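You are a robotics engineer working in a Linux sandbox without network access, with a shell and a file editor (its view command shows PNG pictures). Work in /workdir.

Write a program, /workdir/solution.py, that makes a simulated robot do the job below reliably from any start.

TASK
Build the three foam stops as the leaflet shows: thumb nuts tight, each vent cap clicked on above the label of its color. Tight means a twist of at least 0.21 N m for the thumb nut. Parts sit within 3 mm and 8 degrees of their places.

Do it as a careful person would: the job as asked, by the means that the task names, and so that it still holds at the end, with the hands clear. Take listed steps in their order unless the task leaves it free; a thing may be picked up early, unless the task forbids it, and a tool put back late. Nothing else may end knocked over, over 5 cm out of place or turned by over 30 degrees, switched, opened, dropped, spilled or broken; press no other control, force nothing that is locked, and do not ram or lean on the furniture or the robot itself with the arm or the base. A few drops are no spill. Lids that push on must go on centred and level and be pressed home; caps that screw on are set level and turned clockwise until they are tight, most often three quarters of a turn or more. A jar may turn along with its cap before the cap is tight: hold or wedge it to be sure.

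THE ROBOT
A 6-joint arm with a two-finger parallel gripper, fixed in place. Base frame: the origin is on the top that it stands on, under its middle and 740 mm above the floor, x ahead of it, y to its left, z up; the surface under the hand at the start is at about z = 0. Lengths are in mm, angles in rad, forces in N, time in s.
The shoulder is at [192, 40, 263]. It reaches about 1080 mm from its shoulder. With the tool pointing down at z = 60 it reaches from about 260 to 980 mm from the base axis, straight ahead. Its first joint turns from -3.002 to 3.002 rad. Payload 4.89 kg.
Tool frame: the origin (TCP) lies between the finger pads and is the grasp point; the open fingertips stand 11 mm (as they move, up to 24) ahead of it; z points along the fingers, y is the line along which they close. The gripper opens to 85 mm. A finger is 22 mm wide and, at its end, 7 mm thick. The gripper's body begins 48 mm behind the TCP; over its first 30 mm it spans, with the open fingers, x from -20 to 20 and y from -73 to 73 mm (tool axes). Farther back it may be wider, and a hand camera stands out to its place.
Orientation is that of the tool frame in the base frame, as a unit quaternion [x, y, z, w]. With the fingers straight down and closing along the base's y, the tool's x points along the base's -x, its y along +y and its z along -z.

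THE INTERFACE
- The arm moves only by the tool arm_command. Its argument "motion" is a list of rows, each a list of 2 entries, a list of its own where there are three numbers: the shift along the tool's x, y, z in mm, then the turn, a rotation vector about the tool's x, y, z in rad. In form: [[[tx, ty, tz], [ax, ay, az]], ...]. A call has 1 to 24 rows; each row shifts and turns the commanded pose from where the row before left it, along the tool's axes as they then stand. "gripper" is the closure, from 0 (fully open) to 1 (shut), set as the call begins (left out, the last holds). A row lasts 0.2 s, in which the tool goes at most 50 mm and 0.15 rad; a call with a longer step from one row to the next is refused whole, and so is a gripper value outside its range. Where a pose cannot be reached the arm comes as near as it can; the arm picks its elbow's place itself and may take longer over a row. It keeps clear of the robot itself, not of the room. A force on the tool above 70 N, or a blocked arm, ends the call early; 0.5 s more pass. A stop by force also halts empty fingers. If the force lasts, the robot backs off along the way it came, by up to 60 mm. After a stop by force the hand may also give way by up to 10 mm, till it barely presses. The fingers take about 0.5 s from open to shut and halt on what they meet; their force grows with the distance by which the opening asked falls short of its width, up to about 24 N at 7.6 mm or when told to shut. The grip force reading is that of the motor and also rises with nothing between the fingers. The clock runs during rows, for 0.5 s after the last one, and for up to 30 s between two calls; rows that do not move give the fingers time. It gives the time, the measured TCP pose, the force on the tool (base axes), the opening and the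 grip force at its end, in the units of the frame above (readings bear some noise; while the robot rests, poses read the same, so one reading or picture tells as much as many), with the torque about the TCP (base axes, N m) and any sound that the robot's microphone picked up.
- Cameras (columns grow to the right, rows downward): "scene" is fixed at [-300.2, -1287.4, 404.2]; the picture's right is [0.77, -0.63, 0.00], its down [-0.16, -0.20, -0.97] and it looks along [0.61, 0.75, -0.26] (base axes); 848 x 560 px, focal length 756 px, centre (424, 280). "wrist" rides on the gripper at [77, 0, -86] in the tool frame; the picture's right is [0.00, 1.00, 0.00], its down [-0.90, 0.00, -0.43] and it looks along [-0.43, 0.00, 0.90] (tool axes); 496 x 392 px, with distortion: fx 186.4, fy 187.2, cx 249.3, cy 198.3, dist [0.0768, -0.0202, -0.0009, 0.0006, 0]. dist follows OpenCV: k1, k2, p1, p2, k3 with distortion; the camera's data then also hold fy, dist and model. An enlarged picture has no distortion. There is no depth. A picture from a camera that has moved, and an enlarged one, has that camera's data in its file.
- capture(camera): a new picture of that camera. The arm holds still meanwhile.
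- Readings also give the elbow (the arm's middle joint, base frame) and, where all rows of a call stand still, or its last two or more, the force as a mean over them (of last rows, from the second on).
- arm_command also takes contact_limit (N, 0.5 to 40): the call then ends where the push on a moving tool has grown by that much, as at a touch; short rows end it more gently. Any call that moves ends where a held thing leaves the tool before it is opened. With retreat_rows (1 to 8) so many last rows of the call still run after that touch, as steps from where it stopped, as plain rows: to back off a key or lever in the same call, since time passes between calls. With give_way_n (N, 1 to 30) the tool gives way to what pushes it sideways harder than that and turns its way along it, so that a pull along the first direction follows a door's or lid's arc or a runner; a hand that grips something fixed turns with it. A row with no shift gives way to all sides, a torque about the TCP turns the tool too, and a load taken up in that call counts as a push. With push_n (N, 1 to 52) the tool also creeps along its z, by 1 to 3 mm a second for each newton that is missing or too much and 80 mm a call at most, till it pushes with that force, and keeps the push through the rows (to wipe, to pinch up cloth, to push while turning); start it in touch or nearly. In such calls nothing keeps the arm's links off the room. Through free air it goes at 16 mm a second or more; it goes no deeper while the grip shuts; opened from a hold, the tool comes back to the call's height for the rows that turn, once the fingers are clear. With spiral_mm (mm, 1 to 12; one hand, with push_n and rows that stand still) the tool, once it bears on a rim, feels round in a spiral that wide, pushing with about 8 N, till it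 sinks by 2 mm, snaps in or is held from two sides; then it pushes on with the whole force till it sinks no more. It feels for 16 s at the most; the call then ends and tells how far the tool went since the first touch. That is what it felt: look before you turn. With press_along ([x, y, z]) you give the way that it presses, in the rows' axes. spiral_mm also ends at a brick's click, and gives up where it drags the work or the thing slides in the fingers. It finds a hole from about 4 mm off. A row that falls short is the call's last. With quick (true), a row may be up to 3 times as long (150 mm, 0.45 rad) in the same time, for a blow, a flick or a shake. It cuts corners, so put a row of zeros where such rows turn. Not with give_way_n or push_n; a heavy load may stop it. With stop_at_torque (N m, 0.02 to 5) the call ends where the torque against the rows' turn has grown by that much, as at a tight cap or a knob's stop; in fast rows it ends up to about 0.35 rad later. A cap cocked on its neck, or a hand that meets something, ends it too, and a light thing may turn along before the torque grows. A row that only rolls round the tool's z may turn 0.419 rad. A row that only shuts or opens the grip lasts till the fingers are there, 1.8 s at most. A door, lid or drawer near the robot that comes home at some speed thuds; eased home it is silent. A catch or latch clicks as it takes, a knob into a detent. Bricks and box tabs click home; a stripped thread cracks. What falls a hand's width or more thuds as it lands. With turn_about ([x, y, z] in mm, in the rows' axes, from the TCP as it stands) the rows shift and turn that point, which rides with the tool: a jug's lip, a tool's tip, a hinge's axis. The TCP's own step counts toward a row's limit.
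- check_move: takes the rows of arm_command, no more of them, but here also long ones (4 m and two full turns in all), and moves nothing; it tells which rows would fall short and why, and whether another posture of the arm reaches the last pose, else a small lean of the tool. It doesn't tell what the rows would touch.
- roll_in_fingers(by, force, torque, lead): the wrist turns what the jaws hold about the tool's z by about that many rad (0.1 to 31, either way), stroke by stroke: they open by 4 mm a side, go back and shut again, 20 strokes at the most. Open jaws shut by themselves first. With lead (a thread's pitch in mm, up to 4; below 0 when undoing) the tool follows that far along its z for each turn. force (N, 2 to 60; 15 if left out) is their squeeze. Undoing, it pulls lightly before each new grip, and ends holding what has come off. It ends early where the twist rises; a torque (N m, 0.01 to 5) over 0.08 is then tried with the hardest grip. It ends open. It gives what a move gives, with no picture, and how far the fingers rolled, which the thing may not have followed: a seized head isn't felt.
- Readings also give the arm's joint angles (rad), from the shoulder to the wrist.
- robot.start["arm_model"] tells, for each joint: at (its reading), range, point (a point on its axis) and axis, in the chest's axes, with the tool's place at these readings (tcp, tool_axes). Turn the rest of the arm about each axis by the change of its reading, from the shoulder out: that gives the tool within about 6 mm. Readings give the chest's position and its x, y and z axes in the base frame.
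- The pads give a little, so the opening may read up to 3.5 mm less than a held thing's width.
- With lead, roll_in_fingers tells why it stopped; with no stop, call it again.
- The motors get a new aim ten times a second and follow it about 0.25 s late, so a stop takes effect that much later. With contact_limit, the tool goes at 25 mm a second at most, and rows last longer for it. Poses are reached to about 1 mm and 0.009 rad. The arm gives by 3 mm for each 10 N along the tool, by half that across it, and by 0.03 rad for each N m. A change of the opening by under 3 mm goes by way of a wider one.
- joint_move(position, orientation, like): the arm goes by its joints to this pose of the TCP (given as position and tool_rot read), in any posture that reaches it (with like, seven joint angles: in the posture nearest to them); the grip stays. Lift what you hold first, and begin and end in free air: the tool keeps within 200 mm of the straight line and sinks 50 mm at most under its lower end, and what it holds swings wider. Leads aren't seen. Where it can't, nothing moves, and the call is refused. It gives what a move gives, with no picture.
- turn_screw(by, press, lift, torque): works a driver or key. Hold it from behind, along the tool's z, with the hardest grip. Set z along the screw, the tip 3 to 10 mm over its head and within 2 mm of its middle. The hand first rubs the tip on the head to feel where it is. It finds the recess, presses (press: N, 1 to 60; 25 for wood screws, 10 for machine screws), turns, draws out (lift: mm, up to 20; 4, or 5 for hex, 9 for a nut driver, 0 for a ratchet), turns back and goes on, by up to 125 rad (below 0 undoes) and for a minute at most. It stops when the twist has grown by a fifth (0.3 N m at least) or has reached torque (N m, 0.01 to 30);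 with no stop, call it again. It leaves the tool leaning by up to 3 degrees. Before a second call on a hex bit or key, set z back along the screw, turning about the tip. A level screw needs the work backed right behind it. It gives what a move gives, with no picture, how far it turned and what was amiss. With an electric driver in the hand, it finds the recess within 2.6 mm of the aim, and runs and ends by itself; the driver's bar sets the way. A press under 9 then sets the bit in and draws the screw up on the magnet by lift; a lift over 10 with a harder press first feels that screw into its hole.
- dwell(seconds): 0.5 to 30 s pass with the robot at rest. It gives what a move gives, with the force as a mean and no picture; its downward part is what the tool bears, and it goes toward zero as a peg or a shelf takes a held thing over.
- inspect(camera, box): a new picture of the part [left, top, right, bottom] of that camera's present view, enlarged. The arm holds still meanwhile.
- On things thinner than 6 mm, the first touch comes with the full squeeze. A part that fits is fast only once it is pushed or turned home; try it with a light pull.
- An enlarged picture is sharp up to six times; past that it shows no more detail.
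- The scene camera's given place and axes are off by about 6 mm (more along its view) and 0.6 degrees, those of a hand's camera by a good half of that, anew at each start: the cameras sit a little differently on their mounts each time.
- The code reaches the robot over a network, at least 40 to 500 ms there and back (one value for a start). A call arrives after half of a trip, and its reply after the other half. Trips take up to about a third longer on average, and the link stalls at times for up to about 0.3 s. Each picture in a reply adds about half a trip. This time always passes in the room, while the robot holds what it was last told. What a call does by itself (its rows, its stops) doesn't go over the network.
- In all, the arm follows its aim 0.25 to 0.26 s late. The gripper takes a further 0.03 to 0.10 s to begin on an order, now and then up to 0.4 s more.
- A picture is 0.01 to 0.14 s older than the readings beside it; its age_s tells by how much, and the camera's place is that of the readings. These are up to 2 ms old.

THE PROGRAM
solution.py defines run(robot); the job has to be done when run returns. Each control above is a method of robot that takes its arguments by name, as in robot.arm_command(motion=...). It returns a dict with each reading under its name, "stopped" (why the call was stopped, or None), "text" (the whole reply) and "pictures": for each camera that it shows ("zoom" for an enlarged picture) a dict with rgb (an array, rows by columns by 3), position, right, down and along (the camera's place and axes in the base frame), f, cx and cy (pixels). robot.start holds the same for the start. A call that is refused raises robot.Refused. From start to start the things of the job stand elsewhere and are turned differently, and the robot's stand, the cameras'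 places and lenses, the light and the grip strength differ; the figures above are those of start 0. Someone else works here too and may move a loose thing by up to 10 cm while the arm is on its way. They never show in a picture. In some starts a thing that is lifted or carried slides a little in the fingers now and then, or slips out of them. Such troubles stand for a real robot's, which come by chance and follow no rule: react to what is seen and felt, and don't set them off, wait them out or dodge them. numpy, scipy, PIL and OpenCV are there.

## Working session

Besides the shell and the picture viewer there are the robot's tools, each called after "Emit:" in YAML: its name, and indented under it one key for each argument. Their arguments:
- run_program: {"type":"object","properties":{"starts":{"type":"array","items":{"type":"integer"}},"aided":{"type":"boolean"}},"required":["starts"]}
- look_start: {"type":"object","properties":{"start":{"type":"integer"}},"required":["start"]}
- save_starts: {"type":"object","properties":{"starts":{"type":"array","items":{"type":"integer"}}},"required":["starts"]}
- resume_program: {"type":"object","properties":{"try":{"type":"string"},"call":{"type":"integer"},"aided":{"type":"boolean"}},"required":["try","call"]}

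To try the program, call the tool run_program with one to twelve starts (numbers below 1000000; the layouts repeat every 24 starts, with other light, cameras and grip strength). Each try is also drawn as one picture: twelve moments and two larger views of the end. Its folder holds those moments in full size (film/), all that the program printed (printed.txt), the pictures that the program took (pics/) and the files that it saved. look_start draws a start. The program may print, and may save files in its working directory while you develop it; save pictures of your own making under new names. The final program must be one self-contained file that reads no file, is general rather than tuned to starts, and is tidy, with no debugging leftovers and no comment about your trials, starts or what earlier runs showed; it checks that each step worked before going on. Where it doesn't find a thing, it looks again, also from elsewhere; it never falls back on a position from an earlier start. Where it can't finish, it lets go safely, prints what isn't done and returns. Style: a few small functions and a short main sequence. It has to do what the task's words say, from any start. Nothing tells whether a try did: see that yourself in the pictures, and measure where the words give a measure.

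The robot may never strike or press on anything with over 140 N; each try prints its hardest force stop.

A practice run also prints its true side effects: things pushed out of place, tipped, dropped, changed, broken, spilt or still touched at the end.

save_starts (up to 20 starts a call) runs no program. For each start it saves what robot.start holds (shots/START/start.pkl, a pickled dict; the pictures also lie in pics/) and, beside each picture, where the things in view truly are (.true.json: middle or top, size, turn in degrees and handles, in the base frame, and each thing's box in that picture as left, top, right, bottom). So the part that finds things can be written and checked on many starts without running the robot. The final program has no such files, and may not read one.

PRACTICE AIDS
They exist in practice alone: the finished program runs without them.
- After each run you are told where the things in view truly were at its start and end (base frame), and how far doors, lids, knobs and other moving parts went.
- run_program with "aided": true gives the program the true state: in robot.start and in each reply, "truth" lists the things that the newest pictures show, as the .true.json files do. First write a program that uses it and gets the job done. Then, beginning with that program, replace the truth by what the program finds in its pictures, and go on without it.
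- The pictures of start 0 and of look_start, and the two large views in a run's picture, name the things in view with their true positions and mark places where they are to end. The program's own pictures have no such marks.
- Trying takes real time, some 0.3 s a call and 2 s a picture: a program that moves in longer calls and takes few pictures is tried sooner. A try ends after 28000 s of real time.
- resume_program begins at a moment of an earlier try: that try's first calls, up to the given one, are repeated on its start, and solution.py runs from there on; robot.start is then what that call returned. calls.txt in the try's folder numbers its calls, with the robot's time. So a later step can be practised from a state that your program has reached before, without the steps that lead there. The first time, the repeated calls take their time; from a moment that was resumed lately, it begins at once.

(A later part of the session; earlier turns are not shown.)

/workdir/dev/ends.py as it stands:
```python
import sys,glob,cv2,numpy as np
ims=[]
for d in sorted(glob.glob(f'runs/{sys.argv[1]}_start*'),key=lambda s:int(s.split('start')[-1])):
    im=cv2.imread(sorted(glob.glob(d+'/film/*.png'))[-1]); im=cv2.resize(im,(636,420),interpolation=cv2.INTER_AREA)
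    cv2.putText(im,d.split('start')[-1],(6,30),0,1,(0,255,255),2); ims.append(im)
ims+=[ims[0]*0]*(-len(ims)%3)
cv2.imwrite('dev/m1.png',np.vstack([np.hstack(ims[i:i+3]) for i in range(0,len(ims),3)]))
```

Emit:
run_program:
  starts: [493,499,500,502,480,481,486,487]

```text
start 493: the program ran to its end; ended at 1257 s after 647 calls; force stops 0; side effects: none; picture: runs/034_start493/film.png
truly, at the start (base frame, mm): chamber seal middle [870.0, 413.0, 18.0], turned -10.0 degrees; float middle [464.0, 316.0, 18.0], turned 100.0 degrees; sight tube middle [501.0, 381.0, 40.0], turned -19.0 degrees; chamber head middle [630.0, 373.0, 11.0], turned -43.0 degrees; chamber seal middle [939.0, 401.0, 18.0], turned -10.0 degrees; float middle [331.0, 361.0, 18.0], turned 176.0 degrees; sight tube middle [395.0, 348.0, 40.0], turned -83.0 degrees; chamber head middle [866.0, 308.0, 11.0], turned 82.0 degrees; chamber seal middle [1008.0, 389.0, 18.0], turned -10.0 degrees; float middle [181.0, 514.0, 18.0], turned -42.0 degrees; sight tube middle [246.0, 127.0, 40.0], turned 87.0 degrees; chamber head middle [866.0, 581.0, 11.0], turned 10.0 degrees; thumb nut middle [755.0, 86.0, 7.0], turned -156.0 degrees; orange vent cap middle [401.0, 170.0, 10.0], turned -171.0 degrees; thumb nut middle [617.0, 112.0, 7.0], turned -8.0 degrees; green vent cap middle [572.0, 288.0, 10.0], turned -16.0 degrees
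truly, at the end (base frame, mm): chamber seal middle [503.0, 205.0, 40.0], turned -100.0 degrees; float middle [698.0, 205.0, 68.0], turned 76.0 degrees; sight tube middle [699.0, 205.0, 83.0], turned -41.0 degrees; chamber head middle [502.0, 205.0, 126.0], turned -58.0 degrees; chamber seal middle [600.0, 205.0, 40.0], turned -107.0 degrees; float middle [601.0, 205.0, 68.0], turned 132.0 degrees; sight tube middle [502.0, 205.0, 83.0], turned -105.0 degrees; chamber head middle [601.0, 205.0, 126.0], turned 75.0 degrees; chamber seal middle [698.0, 205.0, 40.0], turned 141.0 degrees; float middle [503.0, 205.0, 68.0], turned -35.0 degrees; sight tube middle [600.0, 204.0, 83.0], turned 95.0 degrees; chamber head middle [698.0, 204.0, 126.0], turned 100.0 degrees; thumb nut middle [698.0, 205.0, 143.0], turned -169.0 degrees; orange vent cap middle [502.0, 205.0, 166.0], turned -171.0 degrees; thumb nut middle [502.0, 205.0, 143.0], turned -121.0 degrees; green vent cap middle [600.0, 205.0, 166.0], turned -75.0 degrees
The three foam stops are built.

start 499: the program ran to its end; ended at 1253 s after 739 calls; force stops 0; side effects: none; picture: runs/034_start499/film.png
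truly, at the start (base frame, mm): chamber seal middle [894.0, -250.0, 18.0], turned -41.0 degrees; float middle [479.0, 96.0, 18.0], turned -146.0 degrees; sight tube middle [423.0, 156.0, 40.0], turned -70.0 degrees; chamber head middle [585.0, -544.0, 11.0], turned -43.0 degrees; chamber seal middle [946.0, -297.0, 18.0], turned -41.0 degrees; float middle [598.0, 61.0, 18.0], turned 144.0 degrees; sight tube middle [648.0, -81.0, 40.0], turned -62.0 degrees; chamber head middle [755.0, -219.0, 11.0], turned 18.0 degrees; chamber seal middle [999.0, -343.0, 18.0], turned -41.0 degrees; float middle [516.0, 6.0, 18.0], turned 153.0 degrees; sight tube middle [316.0, -64.0, 40.0], turned 17.0 degrees; chamber head middle [1056.0, -126.0, 11.0], turned -82.0 degrees; thumb nut middle [749.0, -402.0, 7.0], turned 140.0 degrees; orange vent cap middle [453.0, -355.0, 10.0], turned 38.0 degrees; thumb nut middle [717.0, -336.0, 7.0], turned 128.0 degrees; green vent cap middle [594.0, -17.0, 10.0], turned -119.0 degrees
truly, at the end (base frame, mm): chamber seal middle [500.0, -139.0, 40.0], turned -124.0 degrees; float middle [499.0, -139.0, 68.0], turned -118.0 degrees; sight tube middle [500.0, -139.0, 83.0], turned -116.0 degrees; chamber head middle [570.0, -209.0, 126.0], turned -22.0 degrees; chamber seal middle [569.0, -208.0, 40.0], turned -126.0 degrees; float middle [638.0, -278.0, 68.0], turned -172.0 degrees; sight tube middle [638.0, -278.0, 83.0], turned -78.0 degrees; chamber head middle [500.0, -139.0, 126.0], turned 10.0 degrees; chamber seal middle [638.0, -278.0, 40.0], turned 109.0 degrees; float middle [570.0, -209.0, 68.0], turned -169.0 degrees; sight tube middle [570.0, -208.0, 83.0], turned 25.0 degrees; chamber head middle [639.0, -278.0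, 126.0], turned 6.0 degrees; thumb nut middle [569.0, -208.0, 143.0], turned 111.0 degrees; orange vent cap middle [500.0, -139.0, 166.0], turned 64.0 degrees; thumb nut middle [500.0, -139.0, 143.0], turned 101.0 degrees; green vent cap middle [569.0, -208.0, 166.0], turned -142.0 degrees
thumb nut, foam stop 1: it is not where it was
The three foam stops are built.

start 500: the program ran to its end; ended at 1184 s after 657 calls; force stops 0; side effects: none; picture: runs/034_start500/film.png
truly, at the start (base frame, mm): chamber seal middle [301.0, -739.0, 18.0], turned -97.0 degrees; float middle [240.0, -269.0, 18.0], turned -86.0 degrees; sight tube middle [388.0, -302.0, 40.0], turned 87.0 degrees; chamber head middle [87.0, -452.0, 11.0], turned 95.0 degrees; chamber seal middle [292.0, -808.0, 18.0], turned -97.0 degrees; float middle [413.0, -476.0, 18.0], turned 166.0 degrees; sight tube middle [29.0, -342.0, 40.0], turned 145.0 degrees; chamber head middle [327.0, -551.0, 11.0], turned 4.0 degrees; chamber seal middle [283.0, -878.0, 18.0], turned -97.0 degrees; float middle [440.0, -143.0, 18.0], turned 146.0 degrees; sight tube middle [426.0, -219.0, 40.0], turned 126.0 degrees; chamber head middle [-42.0, -665.0, 11.0], turned 68.0 degrees; thumb nut middle [147.0, -884.0, 7.0], turned 125.0 degrees; orange vent cap middle [165.0, -197.0, 10.0], turned 114.0 degrees; thumb nut middle [38.0, -621.0, 7.0], turned 32.0 degrees; green vent cap middle [334.0, -340.0, 10.0], turned 177.0 degrees
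truly, at the end (base frame, mm): chamber seal middle [206.0, -402.0, 40.0], turned -8.0 degrees; float middle [205.0, -501.0, 68.0], turned 47.0 degrees; sight tube middle [205.0, -501.0, 83.0], turned 57.0 degrees; chamber head middle [205.0, -402.0, 126.0], turned 109.0 degrees; chamber seal middle [205.0, -501.0, 40.0], turned -157.0 degrees; float middle [205.0, -597.0, 68.0], turned -178.0 degrees; sight tube middle [205.0, -599.0, 83.0], turned 70.0 degrees; chamber head middle [205.0, -500.0, 126.0], turned -12.0 degrees; chamber seal middle [205.0, -597.0, 40.0], turned 145.0 degrees; float middle [205.0, -403.0, 68.0], turned 108.0 degrees; sight tube middle [205.0, -402.0, 83.0], turned 88.0 degrees; chamber head middle [205.0, -598.0, 126.0], turned 91.0 degrees; thumb nut middle [205.0, -598.0, 143.0], turned 94.0 degrees; orange vent cap middle [205.0, -402.0, 166.0], turned 30.0 degrees; thumb nut middle [205.0, -402.0, 143.0], turned 16.0 degrees; green vent cap middle [205.0, -500.0, 166.0], turned 155.0 degrees
float, foam stop 2: it is not where it was
The three foam stops are built.

start 502: the program ran to its end; ended at 1201 s after 613 calls; force stops 0; side effects: none; picture: runs/034_start502/film.png
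truly, at the start (base frame, mm): chamber seal middle [383.0, -817.0, 18.0], turned -87.0 degrees; float middle [354.0, -565.0, 18.0], turned -112.0 degrees; sight tube middle [287.0, -301.0, 40.0], turned -107.0 degrees; chamber head middle [189.0, -924.0, 11.0], turned 158.0 degrees; chamber seal middle [386.0, -887.0, 18.0], turned -87.0 degrees; float middle [115.0, -407.0, 18.0], turned -45.0 degrees; sight tube middle [228.0, -212.0, 40.0], turned 3.0 degrees; chamber head middle [424.0, -514.0, 11.0], turned 117.0 degrees; chamber seal middle [389.0, -957.0, 18.0], turned -87.0 degrees; float middle [447.0, -441.0, 18.0], turned 166.0 degrees; sight tube middle [435.0, -267.0, 40.0], turned -170.0 degrees; chamber head middle [292.0, -783.0, 11.0], turned 131.0 degrees; thumb nut middle [391.0, -664.0, 7.0], turned -57.0 degrees; orange vent cap middle [455.0, -720.0, 10.0], turned -164.0 degrees; thumb nut middle [108.0, -531.0, 7.0], turned -34.0 degrees; green vent cap middle [59.0, -434.0, 10.0], turned -92.0 degrees
truly, at the end (base frame, mm): chamber seal middle [256.0, -452.0, 40.0], turned -154.0 degrees; float middle [255.0, -649.0, 68.0], turned -119.0 degrees; sight tube middle [255.0, -647.0, 83.0], turned -115.0 degrees; chamber head middle [255.0, -648.0, 126.0], turned -30.0 degrees; chamber seal middle [255.0, -550.0, 40.0], turned -166.0 degrees; float middle [254.0, -452.0, 68.0], turned 37.0 degrees; sight tube middle [255.0, -452.0, 83.0], turned 3.0 degrees; chamber head middle [255.0, -452.0, 126.0], turned 102.0 degrees; chamber seal middle [255.0, -649.0, 40.0], turned 65.0 degrees; float middle [255.0, -549.0, 68.0], turned -149.0 degrees; sight tube middle [256.0, -550.0, 83.0], turned 160.0 degrees; chamber head middle [255.0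, -550.0, 126.0], turned 131.0 degrees; thumb nut middle [255.0, -550.0, 143.0], turned -98.0 degrees; orange vent cap middle [255.0, -452.0, 166.0], turned 178.0 degrees; thumb nut middle [255.0, -452.0, 143.0], turned -54.0 degrees; green vent cap middle [255.0, -550.0, 166.0], turned -85.0 degrees
The three foam stops are built.

start 480: the program ran to its end; ended at 1062 s after 541 calls; force stops 0; side effects: none; picture: runs/034_start480/film.png
truly, at the start (base frame, mm): chamber seal middle [321.0, -804.0, 18.0], turned -92.0 degrees; float middle [352.0, -558.0, 18.0], turned -156.0 degrees; sight tube middle [71.0, -526.0, 40.0], turned 137.0 degrees; chamber head middle [37.0, -684.0, 11.0], turned -155.0 degrees; chamber seal middle [319.0, -874.0, 18.0], turned -92.0 degrees; float middle [340.0, -421.0, 18.0], turned -112.0 degrees; sight tube middle [152.0, -265.0, 40.0], turned -145.0 degrees; chamber head middle [181.0, -818.0, 11.0], turned 111.0 degrees; chamber seal middle [317.0, -944.0, 18.0], turned -92.0 degrees; float middle [253.0, -91.0, 18.0], turned 5.0 degrees; sight tube middle [458.0, -177.0, 40.0], turned -85.0 degrees; chamber head middle [276.0, -694.0, 11.0], turned -177.0 degrees; thumb nut middle [351.0, -713.0, 7.0], turned -94.0 degrees; orange vent cap middle [230.0, -293.0, 10.0], turned 151.0 degrees; thumb nut middle [125.0, -611.0, 7.0], turned -95.0 degrees; green vent cap middle [437.0, -476.0, 10.0], turned 66.0 degrees
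truly, at the end (base frame, mm): chamber seal middle [205.0, -402.0, 40.0], turned -159.0 degrees; float middle [205.0, -599.0, 68.0], turned -171.0 degrees; sight tube middle [205.0, -599.0, 83.0], turned 152.0 degrees; chamber head middle [205.0, -403.0, 126.0], turned -139.0 degrees; chamber seal middle [206.0, -501.0, 41.0], turned -159.0 degrees; float middle [205.0, -500.0, 68.0], turned -59.0 degrees; sight tube middle [205.0, -500.0, 83.0], turned -138.0 degrees; chamber head middle [205.0, -599.0, 126.0], turned 110.0 degrees; chamber seal middle [204.0, -598.0, 40.0], turned 44.0 degrees; float middle [204.0, -402.0, 68.0], turned 56.0 degrees; sight tube middle [205.0, -403.0, 83.0], turned -130.0 degrees; chamber head middle [205.0, -501.0, 126.0], turned 175.0 degrees; thumb nut middle [205.0, -402.0, 143.0], turned -147.0 degrees; orange vent cap middle [205.0, -402.0, 166.0], turned 145.0 degrees; thumb nut middle [205.0, -598.0, 143.0], turned -39.0 degrees; green vent cap middle [205.0, -500.0, 166.0], turned -17.0 degrees
The three foam stops are built.

start 481: the program ran to its end; ended at 1044 s after 621 calls; force stops 0; side effects: none; picture: runs/034_start481/film.png
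truly, at the start (base frame, mm): chamber seal middle [342.0, -750.0, 18.0], turned -77.0 degrees; float middle [375.0, -391.0, 18.0], turned 92.0 degrees; sight tube middle [114.0, -260.0, 40.0], turned 179.0 degrees; chamber head middle [414.0, -498.0, 11.0], turned 136.0 degrees; chamber seal middle [357.0, -818.0, 18.0], turned -77.0 degrees; float middle [338.0, -470.0, 18.0], turned 85.0 degrees; sight tube middle [261.0, -186.0, 40.0], turned 65.0 degrees; chamber head middle [320.0, -607.0, 11.0], turned 33.0 degrees; chamber seal middle [373.0, -887.0, 18.0], turned -77.0 degrees; float middle [56.0, -447.0, 18.0], turned 166.0 degrees; sight tube middle [460.0, -241.0, 40.0], turned -98.0 degrees; chamber head middle [44.0, -649.0, 11.0], turned 126.0 degrees; thumb nut middle [201.0, -887.0, 7.0], turned 179.0 degrees; orange vent cap middle [401.0, -166.0, 10.0], turned 152.0 degrees; thumb nut middle [267.0, -433.0, 7.0], turned -61.0 degrees; green vent cap middle [345.0, -248.0, 10.0], turned 125.0 degrees
truly, at the end (base frame, mm): chamber seal middle [206.0, -403.0, 40.0], turned 21.0 degrees; float middle [204.0, -402.0, 68.0], turned 137.0 degrees; sight tube middle [205.0, -598.0, 83.0], turned 165.0 degrees; chamber head middle [205.0, -403.0, 126.0], turned 76.0 degrees; chamber seal middle [205.0, -499.0, 40.0], turned -159.0 degrees; float middle [204.0, -597.0, 68.0], turned 70.0 degrees; sight tube middle [205.0, -402.0, 83.0], turned 50.0 degrees; chamber head middle [205.0, -500.0, 126.0], turned 17.0 degrees; chamber seal middle [205.0, -598.0, 40.0], turned 42.0 degrees; float middle [206.0, -500.0, 68.0], turned -112.0 degrees; sight tube middle [204.0, -500.0, 83.0], turned -144.0 degrees; chamber head middle [205.0, -599.0, 126.0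], turned 141.0 degrees; thumb nut middle [205.0, -402.0, 143.0], turned 146.0 degrees; orange vent cap middle [205.0, -402.0, 166.0], turned 107.0 degrees; thumb nut middle [205.0, -598.0, 143.0], turned -180.0 degrees; green vent cap middle [205.0, -500.0, 166.0], turned 95.0 degrees
The three foam stops are built.

start 486: the program ran to its end; ended at 1227 s after 658 calls; force stops 0; side effects: none; picture: runs/034_start486/film.png
truly, at the start (base frame, mm): chamber seal middle [645.0, -16.0, 18.0], turned -51.0 degrees; float middle [438.0, -229.0, 18.0], turned -154.0 degrees; sight tube middle [484.0, 70.0, 40.0], turned -144.0 degrees; chamber head middle [675.0, -272.0, 11.0], turned -12.0 degrees; chamber seal middle [689.0, -71.0, 18.0], turned -51.0 degrees; float middle [393.0, 200.0, 18.0], turned -53.0 degrees; sight tube middle [182.0, 123.0, 40.0], turned 56.0 degrees; chamber head middle [819.0, -320.0, 11.0], turned -31.0 degrees; chamber seal middle [733.0, -125.0, 18.0], turned -51.0 degrees; float middle [252.0, 82.0, 18.0], turned -95.0 degrees; sight tube middle [391.0, 308.0, 40.0], turned -1.0 degrees; chamber head middle [934.0, -145.0, 11.0], turned 134.0 degrees; thumb nut middle [606.0, -127.0, 7.0], turned 105.0 degrees; orange vent cap middle [493.0, 144.0, 10.0], turned 5.0 degrees; thumb nut middle [534.0, -3.0, 7.0], turned 127.0 degrees; green vent cap middle [359.0, 386.0, 10.0], turned 136.0 degrees
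truly, at the end (base frame, mm): chamber seal middle [358.0, 2.0, 40.0], turned 16.0 degrees; float middle [498.0, -136.0, 68.0], turned -146.0 degrees; sight tube middle [428.0, -67.0, 83.0], turned -166.0 degrees; chamber head middle [358.0, 3.0, 126.0], turned 2.0 degrees; chamber seal middle [428.0, -67.0, 40.0], turned -13.0 degrees; float middle [428.0, -68.0, 68.0], turned -38.0 degrees; sight tube middle [496.0, -136.0, 83.0], turned 3.0 degrees; chamber head middle [497.0, -137.0, 126.0], turned -39.0 degrees; chamber seal middle [498.0, -136.0, 40.0], turned -67.0 degrees; float middle [359.0, 2.0, 68.0], turned -73.0 degrees; sight tube middle [358.0, 3.0, 83.0], turned -46.0 degrees; chamber head middle [428.0, -68.0, 126.0], turned 119.0 degrees; thumb nut middle [428.0, -67.0, 143.0], turned 3.0 degrees; orange vent cap middle [359.0, 2.0, 166.0], turned -26.0 degrees; thumb nut middle [359.0, 2.0, 143.0], turned 85.0 degrees; green vent cap middle [428.0, -67.0, 166.0], turned 71.0 degrees
orange vent cap, foam stop 1: it is not where it was
The three foam stops are built.

start 487: the program ran to its end; ended at 1064 s after 661 calls; force stops 0; side effects: none; picture: runs/034_start487/film.png
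truly, at the start (base frame, mm): chamber seal middle [788.0, 454.0, 18.0], turned -13.0 degrees; float middle [592.0, 83.0, 18.0], turned 96.0 degrees; sight tube middle [364.0, 215.0, 40.0], turned -43.0 degrees; chamber head middle [876.0, 55.0, 11.0], turned -113.0 degrees; chamber seal middle [856.0, 438.0, 18.0], turned -13.0 degrees; float middle [382.0, 396.0, 18.0], turned -56.0 degrees; sight tube middle [577.0, 371.0, 40.0], turned 156.0 degrees; chamber head middle [879.0, 158.0, 11.0], turned 164.0 degrees; chamber seal middle [924.0, 422.0, 18.0], turned -13.0 degrees; float middle [696.0, 432.0, 18.0], turned 90.0 degrees; sight tube middle [320.0, 479.0, 40.0], turned -21.0 degrees; chamber head middle [978.0, 256.0, 11.0], turned -152.0 degrees; thumb nut middle [870.0, 262.0, 7.0], turned -105.0 degrees; orange vent cap middle [751.0, 345.0, 10.0], turned -69.0 degrees; thumb nut middle [1079.0, 266.0, 7.0], turned 7.0 degrees; green vent cap middle [620.0, 457.0, 10.0], turned -12.0 degrees
truly, at the end (base frame, mm): chamber seal middle [552.0, 255.0, 40.0], turned 107.0 degrees; float middle [650.0, 256.0, 68.0], turned 172.0 degrees; sight tube middle [651.0, 255.0, 83.0], turned -42.0 degrees; chamber head middle [551.0, 255.0, 126.0], turned -91.0 degrees; chamber seal middle [650.0, 255.0, 40.0], turned -80.0 degrees; float middle [552.0, 256.0, 68.0], turned -26.0 degrees; sight tube middle [748.0, 256.0, 83.0], turned 141.0 degrees; chamber head middle [650.0, 255.0, 126.0], turned 180.0 degrees; chamber seal middle [748.0, 255.0, 40.0], turned -155.0 degrees; float middle [749.0, 254.0, 68.0], turned 98.0 degrees; sight tube middle [551.0, 255.0, 83.0], turned -51.0 degrees; chamber head middle [747.0, 255.0, 126.0], turned -2.0 degrees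; thumb nut middle [650.0, 255.0, 143.0], turned -154.0 degrees; orange vent cap middle [552.0, 255.0, 166.0], turned -85.0 degrees; thumb nut middle [748.0, 255.0, 143.0], turned 96.0 degrees; green vent cap middle [650.0, 255.0, 166.0], turned -26.0 degrees
The three foam stops are built.
```

```bash
cd /workdir && python dev/ends.py 034
```

```text
(no output)
```

View /workdir/dev/m1.png

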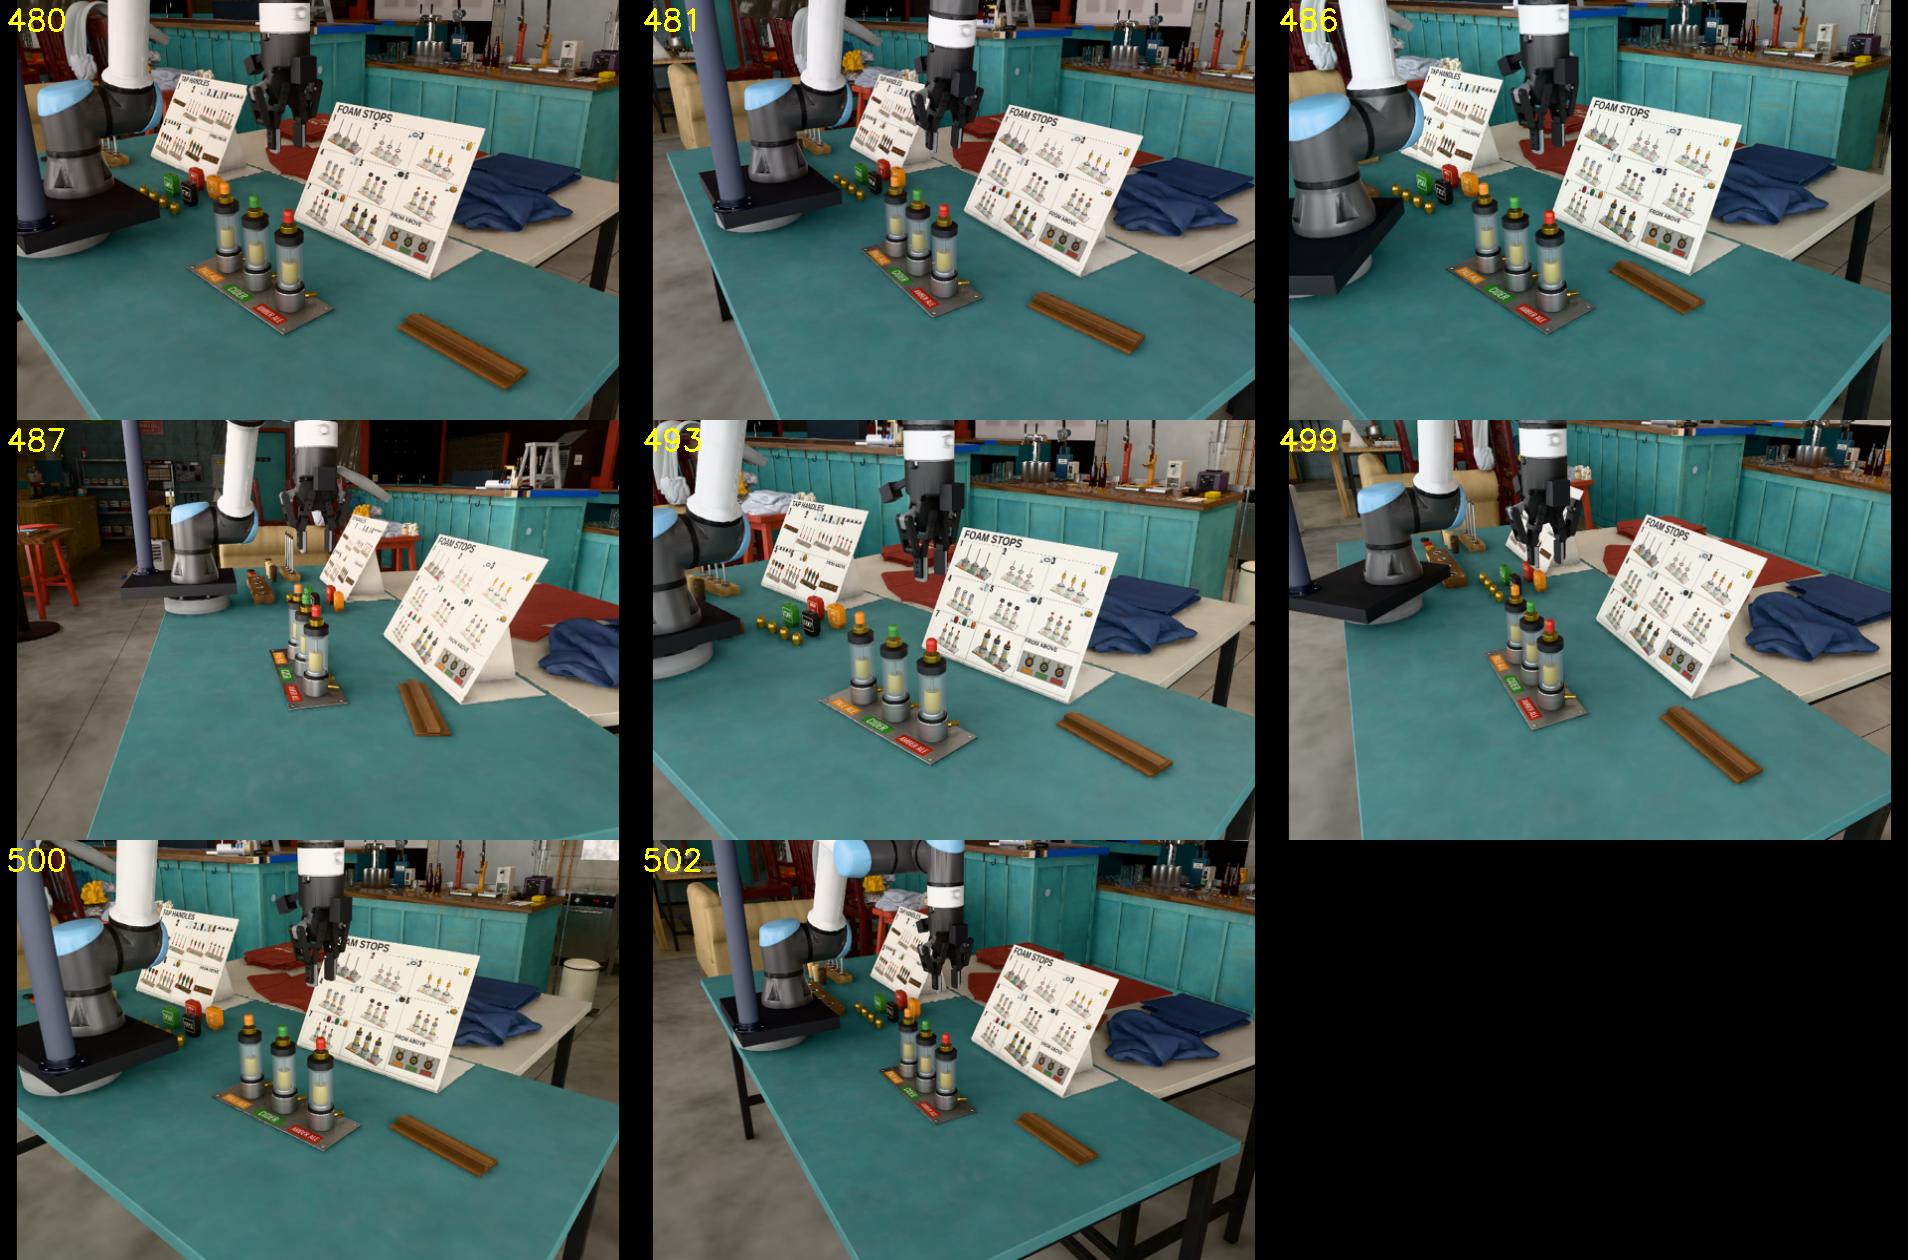

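Emit:
run_program:
  starts: [482,483,484,485,488,489,490,491]

```text
start 482: the program ran to its end; ended at 1217 s after 721 calls; force stops 0; side effects: none; picture: runs/035_start482/film.png
truly, at the start (base frame, mm): chamber seal middle [857.0, -205.0, 18.0], turned -46.0 degrees; float middle [389.0, 184.0, 18.0], turned -179.0 degrees; sight tube middle [702.0, -105.0, 40.0], turned 39.0 degrees; chamber head middle [718.0, -200.0, 11.0], turned 79.0 degrees; chamber seal middle [906.0, -255.0, 18.0], turned -46.0 degrees; float middle [339.0, -259.0, 18.0], turned -34.0 degrees; sight tube middle [433.0, 123.0, 40.0], turned -41.0 degrees; chamber head middle [832.0, -503.0, 11.0], turned 2.0 degrees; chamber seal middle [954.0, -305.0, 18.0], turned -46.0 degrees; float middle [390.0, -18.0, 18.0], turned -111.0 degrees; sight tube middle [277.0, -218.0, 40.0], turned 44.0 degrees; chamber head middle [777.0, -332.0, 11.0], turned 78.0 degrees; thumb nut middle [573.0, -427.0, 7.0], turned 63.0 degrees; orange vent cap middle [442.0, -309.0, 10.0], turned -140.0 degrees; thumb nut middle [1035.0, -339.0, 7.0], turned 143.0 degrees; green vent cap middle [633.0, -69.0, 10.0], turned 150.0 degrees
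truly, at the end (base frame, mm): chamber seal middle [500.0, -139.0, 40.0], turned 57.0 degrees; float middle [500.0, -140.0, 68.0], turned 143.0 degrees; sight tube middle [638.0, -278.0, 83.0], turned 24.0 degrees; chamber head middle [499.0, -139.0, 126.0], turned 71.0 degrees; chamber seal middle [569.0, -209.0, 40.0], turned -136.0 degrees; float middle [638.0, -278.0, 68.0], turned -11.0 degrees; sight tube middle [499.0, -139.0, 83.0], turned -78.0 degrees; chamber head middle [638.0, -278.0, 126.0], turned 145.0 degrees; chamber seal middle [638.0, -278.0, 40.0], turned 172.0 degrees; float middle [570.0, -208.0, 68.0], turned -58.0 degrees; sight tube middle [569.0, -208.0, 83.0], turned 74.0 degrees; chamber head middle [569.0, -209.0, 126.0], turned 78.0 degrees; thumb nut middle [500.0, -139.0, 143.0], turned 47.0 degrees; orange vent cap middle [500.0, -139.0, 166.0], turned -125.0 degrees; thumb nut middle [639.0, -278.0, 143.0], turned -112.0 degrees; green vent cap middle [569.0, -208.0, 166.0], turned 133.0 degrees
thumb nut, foam stop 3: stopped in row 9: the held thing left the tool
The three foam stops are built.

start 483: the program ran to its end; ended at 1139 s after 630 calls; force stops 1, the hardest at 70 N; side effects: none; picture: runs/035_start483/film.png
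truly, at the start (base frame, mm): chamber seal middle [749.0, -158.0, 18.0], turned -55.0 degrees; float middle [341.0, -136.0, 18.0], turned 37.0 degrees; sight tube middle [320.0, -238.0, 40.0], turned -70.0 degrees; chamber head middle [781.0, -375.0, 11.0], turned 52.0 degrees; chamber seal middle [790.0, -215.0, 18.0], turned -55.0 degrees; float middle [265.0, 169.0, 18.0], turned -158.0 degrees; sight tube middle [456.0, 300.0, 40.0], turned 48.0 degrees; chamber head middle [656.0, -122.0, 11.0], turned -86.0 degrees; chamber seal middle [830.0, -272.0, 18.0], turned -55.0 degrees; float middle [487.0, 123.0, 18.0], turned 16.0 degrees; sight tube middle [532.0, 4.0, 40.0], turned -146.0 degrees; chamber head middle [916.0, -211.0, 11.0], turned -34.0 degrees; thumb nut middle [590.0, -323.0, 7.0], turned -96.0 degrees; orange vent cap middle [423.0, 89.0, 10.0], turned -113.0 degrees; thumb nut middle [727.0, -52.0, 7.0], turned 46.0 degrees; green vent cap middle [514.0, -261.0, 10.0], turned -158.0 degrees
truly, at the end (base frame, mm): chamber seal middle [429.0, -68.0, 40.0], turned -11.0 degrees; float middle [569.0, -207.0, 68.0], turned 31.0 degrees; sight tube middle [568.0, -206.0, 83.0], turned -40.0 degrees; chamber head middle [568.0, -206.0, 126.0], turned 52.0 degrees; chamber seal middle [499.0, -137.0, 40.0], turned -2.0 degrees; float middle [429.0, -69.0, 68.0], turned -144.0 degrees; sight tube middle [430.0, -68.0, 83.0], turned -4.0 degrees; chamber head middle [430.0, -68.0, 126.0], turned -94.0 degrees; chamber seal middle [568.0, -207.0, 40.0], turned -9.0 degrees; float middle [498.0, -138.0, 68.0], turned 39.0 degrees; sight tube middle [499.0, -138.0, 83.0], turned -168.0 degrees; chamber head middle [499.0, -138.0, 126.0], turned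 -50.0 degrees; thumb nut middle [499.0, -138.0, 143.0], turned -121.0 degrees; orange vent cap middle [429.0, -68.0, 166.0], turned -136.0 degrees; thumb nut middle [429.0, -68.0, 143.0], turned -46.0 degrees; green vent cap middle [499.0, -138.0, 166.0], turned -60.0 degrees
thumb nut, foam stop 1: stopped in row 1: the force on the tool passed its limit at 70 N (the readings are from after the stop)
The three foam stops are built.

start 484: the program ran to its end; ended at 1122 s after 676 calls; force stops 0; side effects: none; picture: runs/035_start484/film.png
truly, at the start (base frame, mm): chamber seal middle [886.0, -249.0, 18.0], turned -43.0 degrees; float middle [445.0, -398.0, 18.0], turned 138.0 degrees; sight tube middle [397.0, -345.0, 40.0], turned -56.0 degrees; chamber head middle [696.0, -184.0, 11.0], turned -89.0 degrees; chamber seal middle [937.0, -297.0, 18.0], turned -43.0 degrees; float middle [420.0, -39.0, 18.0], turned -67.0 degrees; sight tube middle [323.0, -173.0, 40.0], turned 173.0 degrees; chamber head middle [776.0, -363.0, 11.0], turned -45.0 degrees; chamber seal middle [988.0, -344.0, 18.0], turned -43.0 degrees; float middle [372.0, 62.0, 18.0], turned -60.0 degrees; sight tube middle [541.0, -108.0, 40.0], turned 145.0 degrees; chamber head middle [581.0, -574.0, 11.0], turned -113.0 degrees; thumb nut middle [521.0, -427.0, 7.0], turned 139.0 degrees; orange vent cap middle [385.0, -416.0, 10.0], turned 58.0 degrees; thumb nut middle [657.0, -119.0, 7.0], turned -110.0 degrees; green vent cap middle [615.0, -93.0, 10.0], turned 80.0 degrees
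truly, at the end (base frame, mm): chamber seal middle [500.0, -210.0, 40.0], turned 78.0 degrees; float middle [639.0, -348.0, 68.0], turned 153.0 degrees; sight tube middle [639.0, -349.0, 83.0], turned -41.0 degrees; chamber head middle [501.0, -210.0, 126.0], turned -104.0 degrees; chamber seal middle [570.0, -279.0, 40.0], turned -148.0 degrees; float middle [570.0, -279.0, 68.0], turned -14.0 degrees; sight tube middle [500.0, -210.0, 83.0], turned -171.0 degrees; chamber head middle [570.0, -280.0, 126.0], turned -53.0 degrees; chamber seal middle [639.0, -349.0, 40.0], turned 135.0 degrees; float middle [501.0, -209.0, 68.0], turned -22.0 degrees; sight tube middle [570.0, -280.0, 83.0], turned 130.0 degrees; chamber head middle [639.0, -349.0, 126.0], turned -98.0 degrees; thumb nut middle [569.0, -279.0, 143.0], turned 118.0 degrees; orange vent cap middle [500.0, -210.0, 166.0], turned 79.0 degrees; thumb nut middle [500.0, -210.0, 143.0], turned -164.0 degrees; green vent cap middle [569.0, -279.0, 166.0], turned 60.0 degrees
The three foam stops are built.

start 485: the program ran to its end; ended at 1140 s after 601 calls; force stops 0; side effects: none; picture: runs/035_start485/film.png
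truly, at the start (base frame, mm): chamber seal middle [867.0, -275.0, 18.0], turned -49.0 degrees; float middle [326.0, -310.0, 18.0], turned 96.0 degrees; sight tube middle [261.0, -159.0, 40.0], turned -67.0 degrees; chamber head middle [427.0, -292.0, 11.0], turned 113.0 degrees; chamber seal middle [912.0, -328.0, 18.0], turned -49.0 degrees; float middle [394.0, 139.0, 18.0], turned -26.0 degrees; sight tube middle [596.0, -168.0, 40.0], turned -80.0 degrees; chamber head middle [537.0, -525.0, 11.0], turned 63.0 degrees; chamber seal middle [958.0, -381.0, 18.0], turned -49.0 degrees; float middle [359.0, -96.0, 18.0], turned -123.0 degrees; sight tube middle [488.0, -71.0, 40.0], turned -126.0 degrees; chamber head middle [731.0, -285.0, 11.0], turned -162.0 degrees; thumb nut middle [687.0, -145.0, 7.0], turned 104.0 degrees; orange vent cap middle [433.0, -97.0, 10.0], turned -33.0 degrees; thumb nut middle [537.0, -425.0, 7.0], turned -7.0 degrees; green vent cap middle [648.0, -204.0, 10.0], turned 133.0 degrees
truly, at the end (base frame, mm): chamber seal middle [500.0, -210.0, 40.0], turned 71.0 degrees; float middle [639.0, -348.0, 68.0], turned 119.0 degrees; sight tube middle [501.0, -209.0, 83.0], turned -52.0 degrees; chamber head middle [501.0, -210.0, 126.0], turned 166.0 degrees; chamber seal middle [569.0, -279.0, 40.0], turned -139.0 degrees; float middle [499.0, -210.0, 68.0], turned -3.0 degrees; sight tube middle [639.0, -348.0, 83.0], turned -95.0 degrees; chamber head middle [639.0, -348.0, 126.0], turned 78.0 degrees; chamber seal middle [639.0, -349.0, 40.0], turned 85.0 degrees; float middle [569.0, -278.0, 68.0], turned -53.0 degrees; sight tube middle [569.0, -279.0, 83.0], turned -142.0 degrees; chamber head middle [570.0, -279.0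, 126.0], turned -178.0 degrees; thumb nut middle [500.0, -210.0, 143.0], turned 50.0 degrees; orange vent cap middle [500.0, -210.0, 166.0], turned -39.0 degrees; thumb nut middle [639.0, -348.0, 143.0], turned -29.0 degrees; green vent cap middle [569.0, -279.0, 166.0], turned 124.0 degrees
The three foam stops are built.

start 488: the program ran to its end; ended at 1466 s after 681 calls; force stops 0; side effects: none; picture: runs/035_start488/film.png
truly, at the start (base frame, mm): chamber seal middle [891.0, -313.0, 18.0], turned -76.0 degrees; float middle [567.0, -108.0, 18.0], turned -142.0 degrees; sight tube middle [478.0, 98.0, 40.0], turned -13.0 degrees; chamber head middle [754.0, -532.0, 11.0], turned -27.0 degrees; chamber seal middle [908.0, -381.0, 18.0], turned -76.0 degrees; float middle [729.0, -284.0, 18.0], turned 5.0 degrees; sight tube middle [458.0, -40.0, 40.0], turned 83.0 degrees; chamber head middle [997.0, -250.0, 11.0], turned 98.0 degrees; chamber seal middle [925.0, -449.0, 18.0], turned -76.0 degrees; float middle [311.0, -164.0, 18.0], turned -2.0 degrees; sight tube middle [230.0, -190.0, 40.0], turned 24.0 degrees; chamber head middle [716.0, -443.0, 11.0], turned -61.0 degrees; thumb nut middle [370.0, -317.0, 7.0], turned -134.0 degrees; orange vent cap middle [549.0, 158.0, 10.0], turned -169.0 degrees; thumb nut middle [560.0, -556.0, 7.0], turned 41.0 degrees; green vent cap middle [484.0, -106.0, 10.0], turned -169.0 degrees
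truly, at the end (base frame, mm): chamber seal middle [500.0, -210.0, 40.0], turned 58.0 degrees; float middle [569.0, -279.0, 68.0], turned -88.0 degrees; sight tube middle [500.0, -210.0, 83.0], turned -50.0 degrees; chamber head middle [570.0, -279.0, 126.0], turned -11.0 degrees; chamber seal middle [569.0, -279.0, 40.0], turned -145.0 degrees; float middle [638.0, -349.0, 68.0], turned -10.0 degrees; sight tube middle [569.0, -279.0, 83.0], turned 60.0 degrees; chamber head middle [639.0, -349.0, 126.0], turned 173.0 degrees; chamber seal middle [639.0, -349.0, 40.0], turned 135.0 degrees; float middle [500.0, -210.0, 68.0], turned 81.0 degrees; sight tube middle [638.0, -349.0, 83.0], turned 55.0 degrees; chamber head middle [500.0, -211.0, 126.0], turned -84.0 degrees; thumb nut middle [500.0, -210.0, 143.0], turned -148.0 degrees; orange vent cap middle [500.0, -210.0, 166.0], turned 149.0 degrees; thumb nut middle [639.0, -348.0, 143.0], turned 21.0 degrees; green vent cap middle [569.0, -279.0, 166.0], turned -159.0 degrees
sight tube, foam stop 2: it is not where it was
head, foam stop 2: stopped in row 8: the held thing left the tool
The three foam stops are built.

start 489: the program ran to its end; ended at 2285 s after 1126 calls; force stops 0; side effects: none; picture: runs/035_start489/film.png
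truly, at the start (base frame, mm): chamber seal middle [403.0, -603.0, 18.0], turned -68.0 degrees; float middle [112.0, -287.0, 18.0], turned -118.0 degrees; sight tube middle [51.0, -310.0, 40.0], turned 11.0 degrees; chamber head middle [451.0, -370.0, 11.0], turned -27.0 degrees; chamber seal middle [429.0, -668.0, 18.0], turned -68.0 degrees; float middle [255.0, -155.0, 18.0], turned 110.0 degrees; sight tube middle [367.0, -343.0, 40.0], turned 7.0 degrees; chamber head middle [319.0, -555.0, 11.0], turned -170.0 degrees; chamber seal middle [456.0, -733.0, 18.0], turned -68.0 degrees; float middle [426.0, -20.0, 18.0], turned 116.0 degrees; sight tube middle [419.0, -137.0, 40.0], turned 134.0 degrees; chamber head middle [572.0, -722.0, 11.0], turned -177.0 degrees; thumb nut middle [368.0, -417.0, 7.0], turned -133.0 degrees; orange vent cap middle [442.0, 28.0, 10.0], turned -15.0 degrees; thumb nut middle [91.0, -591.0, 7.0], turned -144.0 degrees; green vent cap middle [247.0, -38.0, 10.0], turned -42.0 degrees
truly, at the end (base frame, mm): chamber seal middle [255.0, -252.0, 40.0], turned -14.0 degrees; float middle [255.0, -447.0, 68.0], turned -162.0 degrees; sight tube middle [256.0, -448.0, 83.0], turned -27.0 degrees; chamber head middle [256.0, -252.0, 126.0], turned -57.0 degrees; chamber seal middle [256.0, -350.0, 40.0], turned -8.0 degrees; float middle [255.0, -350.0, 68.0], turned 87.0 degrees; sight tube middle [255.0, -349.0, 83.0], turned -7.0 degrees; chamber head middle [255.0, -350.0, 126.0], turned -170.0 degrees; chamber seal middle [255.0, -448.0, 40.0], turned 31.0 degrees; float middle [255.0, -252.0, 68.0], turned 121.0 degrees; sight tube middle [256.0, -252.0, 83.0], turned 96.0 degrees; chamber head middle [255.0, -449.0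, 126.0], turned 161.0 degrees; thumb nut middle [255.0, -252.0, 143.0], turned -172.0 degrees; orange vent cap middle [255.0, -252.0, 166.0], turned -26.0 degrees; thumb nut middle [255.0, -350.0, 143.0], turned -158.0 degrees; green vent cap middle [255.0, -350.0, 166.0], turned -72.0 degrees
seal, foam stop 3: stopped in row 12: the held thing left the tool
thumb nut, foam stop 3: stopped in row 8: the held thing left the tool
orange vent cap, foam stop 1: stopped in row 15: the held thing left the tool
orange vent cap, foam stop 1: it would not stand up
orange vent cap, foam stop 1: stopped in row 11: the held thing left the tool
The three foam stops are built.

start 490: the program ran to its end; ended at 1270 s after 600 calls; force stops 0; side effects: none; picture: runs/035_start490/film.png
truly, at the start (base frame, mm): chamber seal middle [438.0, -152.0, 18.0], turned -141.0 degrees; float middle [771.0, 232.0, 18.0], turned 177.0 degrees; sight tube middle [791.0, 473.0, 40.0], turned 90.0 degrees; chamber head middle [241.0, -27.0, 11.0], turned 24.0 degrees; chamber seal middle [383.0, -197.0, 18.0], turned -141.0 degrees; float middle [745.0, 352.0, 18.0], turned -116.0 degrees; sight tube middle [659.0, 423.0, 40.0], turned 8.0 degrees; chamber head middle [268.0, 204.0, 11.0], turned 85.0 degrees; chamber seal middle [329.0, -241.0, 18.0], turned -141.0 degrees; float middle [866.0, 276.0, 18.0], turned 38.0 degrees; sight tube middle [680.0, 171.0, 40.0], turned 86.0 degrees; chamber head middle [200.0, -163.0, 11.0], turned -101.0 degrees; thumb nut middle [612.0, 109.0, 7.0], turned 135.0 degrees; orange vent cap middle [707.0, 105.0, 10.0], turned 34.0 degrees; thumb nut middle [351.0, -13.0, 7.0], turned 8.0 degrees; green vent cap middle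 [591.0, 316.0, 10.0], turned 173.0 degrees
truly, at the end (base frame, mm): chamber seal middle [567.0, 208.0, 40.0], turned -134.0 degrees; float middle [429.0, 69.0, 68.0], turned 148.0 degrees; sight tube middle [567.0, 208.0, 83.0], turned 75.0 degrees; chamber head middle [498.0, 138.0, 126.0], turned 62.0 degrees; chamber seal middle [499.0, 138.0, 40.0], turned -65.0 degrees; float middle [499.0, 139.0, 68.0], turned -131.0 degrees; sight tube middle [498.0, 139.0, 83.0], turned -14.0 degrees; chamber head middle [568.0, 208.0, 126.0], turned 79.0 degrees; chamber seal middle [429.0, 69.0, 40.0], turned -57.0 degrees; float middle [568.0, 208.0, 68.0], turned -53.0 degrees; sight tube middle [429.0, 69.0, 83.0], turned 79.0 degrees; chamber head middle [428.0, 69.0, 126.0], turned -71.0 degrees; thumb nut middle [568.0, 207.0, 143.0], turned 83.0 degrees; orange vent cap middle [568.0, 207.0, 166.0], turned 39.0 degrees; thumb nut middle [429.0, 69.0, 143.0], turned 1.0 degrees; green vent cap middle [498.0, 138.0, 166.0], turned 157.0 degrees
sight tube, foam stop 1: it did not go all the way on
The three foam stops are built.

start 491: the program ran to its end; ended at 1274 s after 722 calls; force stops 0; side effects: none; picture: runs/035_start491/film.png
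truly, at the start (base frame, mm): chamber seal middle [791.0, 356.0, 18.0], turned 5.0 degrees; float middle [613.0, 23.0, 18.0], turned -124.0 degrees; sight tube middle [489.0, 116.0, 40.0], turned -99.0 degrees; chamber head middle [649.0, 340.0, 11.0], turned -92.0 degrees; chamber seal middle [861.0, 362.0, 18.0], turned 5.0 degrees; float middle [716.0, 363.0, 18.0], turned 143.0 degrees; sight tube middle [236.0, 160.0, 40.0], turned -43.0 degrees; chamber head middle [797.0, 43.0, 11.0], turned -82.0 degrees; chamber seal middle [931.0, 368.0, 18.0], turned 5.0 degrees; float middle [494.0, 269.0, 18.0], turned -6.0 degrees; sight tube middle [280.0, 430.0, 40.0], turned -53.0 degrees; chamber head middle [864.0, 242.0, 11.0], turned -38.0 degrees; thumb nut middle [639.0, 78.0, 7.0], turned 144.0 degrees; orange vent cap middle [384.0, 395.0, 10.0], turned -144.0 degrees; thumb nut middle [954.0, 455.0, 7.0], turned -1.0 degrees; green vent cap middle [483.0, 3.0, 10.0], turned 51.0 degrees
truly, at the end (base frame, mm): chamber seal middle [502.0, 206.0, 41.0], turned 110.0 degrees; float middle [501.0, 205.0, 68.0], turned -40.0 degrees; sight tube middle [698.0, 205.0, 83.0], turned -118.0 degrees; chamber head middle [502.0, 204.0, 126.0], turned -99.0 degrees; chamber seal middle [600.0, 205.0, 40.0], turned -74.0 degrees; float middle [600.0, 206.0, 68.0], turned -164.0 degrees; sight tube middle [502.0, 204.0, 83.0], turned -43.0 degrees; chamber head middle [600.0, 206.0, 126.0], turned -67.0 degrees; chamber seal middle [698.0, 205.0, 40.0], turned 132.0 degrees; float middle [697.0, 205.0, 68.0], turned -119.0 degrees; sight tube middle [600.0, 205.0, 83.0], turned -86.0 degrees; chamber head middle [698.0, 206.0, 126.0], turned -38.0 degrees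; thumb nut middle [502.0, 205.0, 143.0], turned 135.0 degrees; orange vent cap middle [502.0, 205.0, 166.0], turned -175.0 degrees; thumb nut middle [698.0, 205.0, 143.0], turned 98.0 degrees; green vent cap middle [600.0, 205.0, 166.0], turned 74.0 degrees
float, foam stop 1: it did not go all the way on
sight tube, foam stop 2: it is not where it was
head, foam stop 3: it did not go all the way on
The three foam stops are built.
```

```bash
cd /workdir && python dev/ends.py 035
cat runs/035_start483/printed.txt; grep -n -B8 -A6 "70 N\|limit" runs/035_start483/calls.txt | cut -c1-200 | head -40; head -3 runs/035_start483/calls.txt; cat dev/zooms.py
```

```text
thumb nut, foam stop 1: stopped in row 1: the force on the tool passed its limit at 70 N (the readings are from after the stop)
The three foam stops are built.
1 6.0 s arm_command
2 7.0 s arm_command
3 7.2 s capture
import sys; sys.path.insert(0,'dev')
from u import *
run=sys.argv[1]; P,G=groups(run); G=[g for g in G if g]
print([(g[0][0],g[-1][0],len(g)) for g in G])
ims=[]
for g in G[1:]:
    if len(g)<8: continue
    before=[(n,d) for n,c,d in P if c=='zoom' and n<g[0][0]][-1:]
    after=[(n,d) for n,c,d in P if c=='zoom' and n>g[-1][0]][:5]
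    for n,d in (before+after+[after[-1]]*6 if after else before*6)[:6]:
        v=view(d); r=v.axes@np.r_[(v.size/2-v.middle)/v.focal,1]; p=v.eye+r*(11-v.eye[2])/r[2]
        im=v.rgb.copy(); cv2.putText(im,'%d %.0f,%.0f'%(n,*p[:2]),(4,40),0,1.3,(255,255,0),3); ims.append(im)
sheet(ims,6,size=(248,196),f=sys.argv[2])
```

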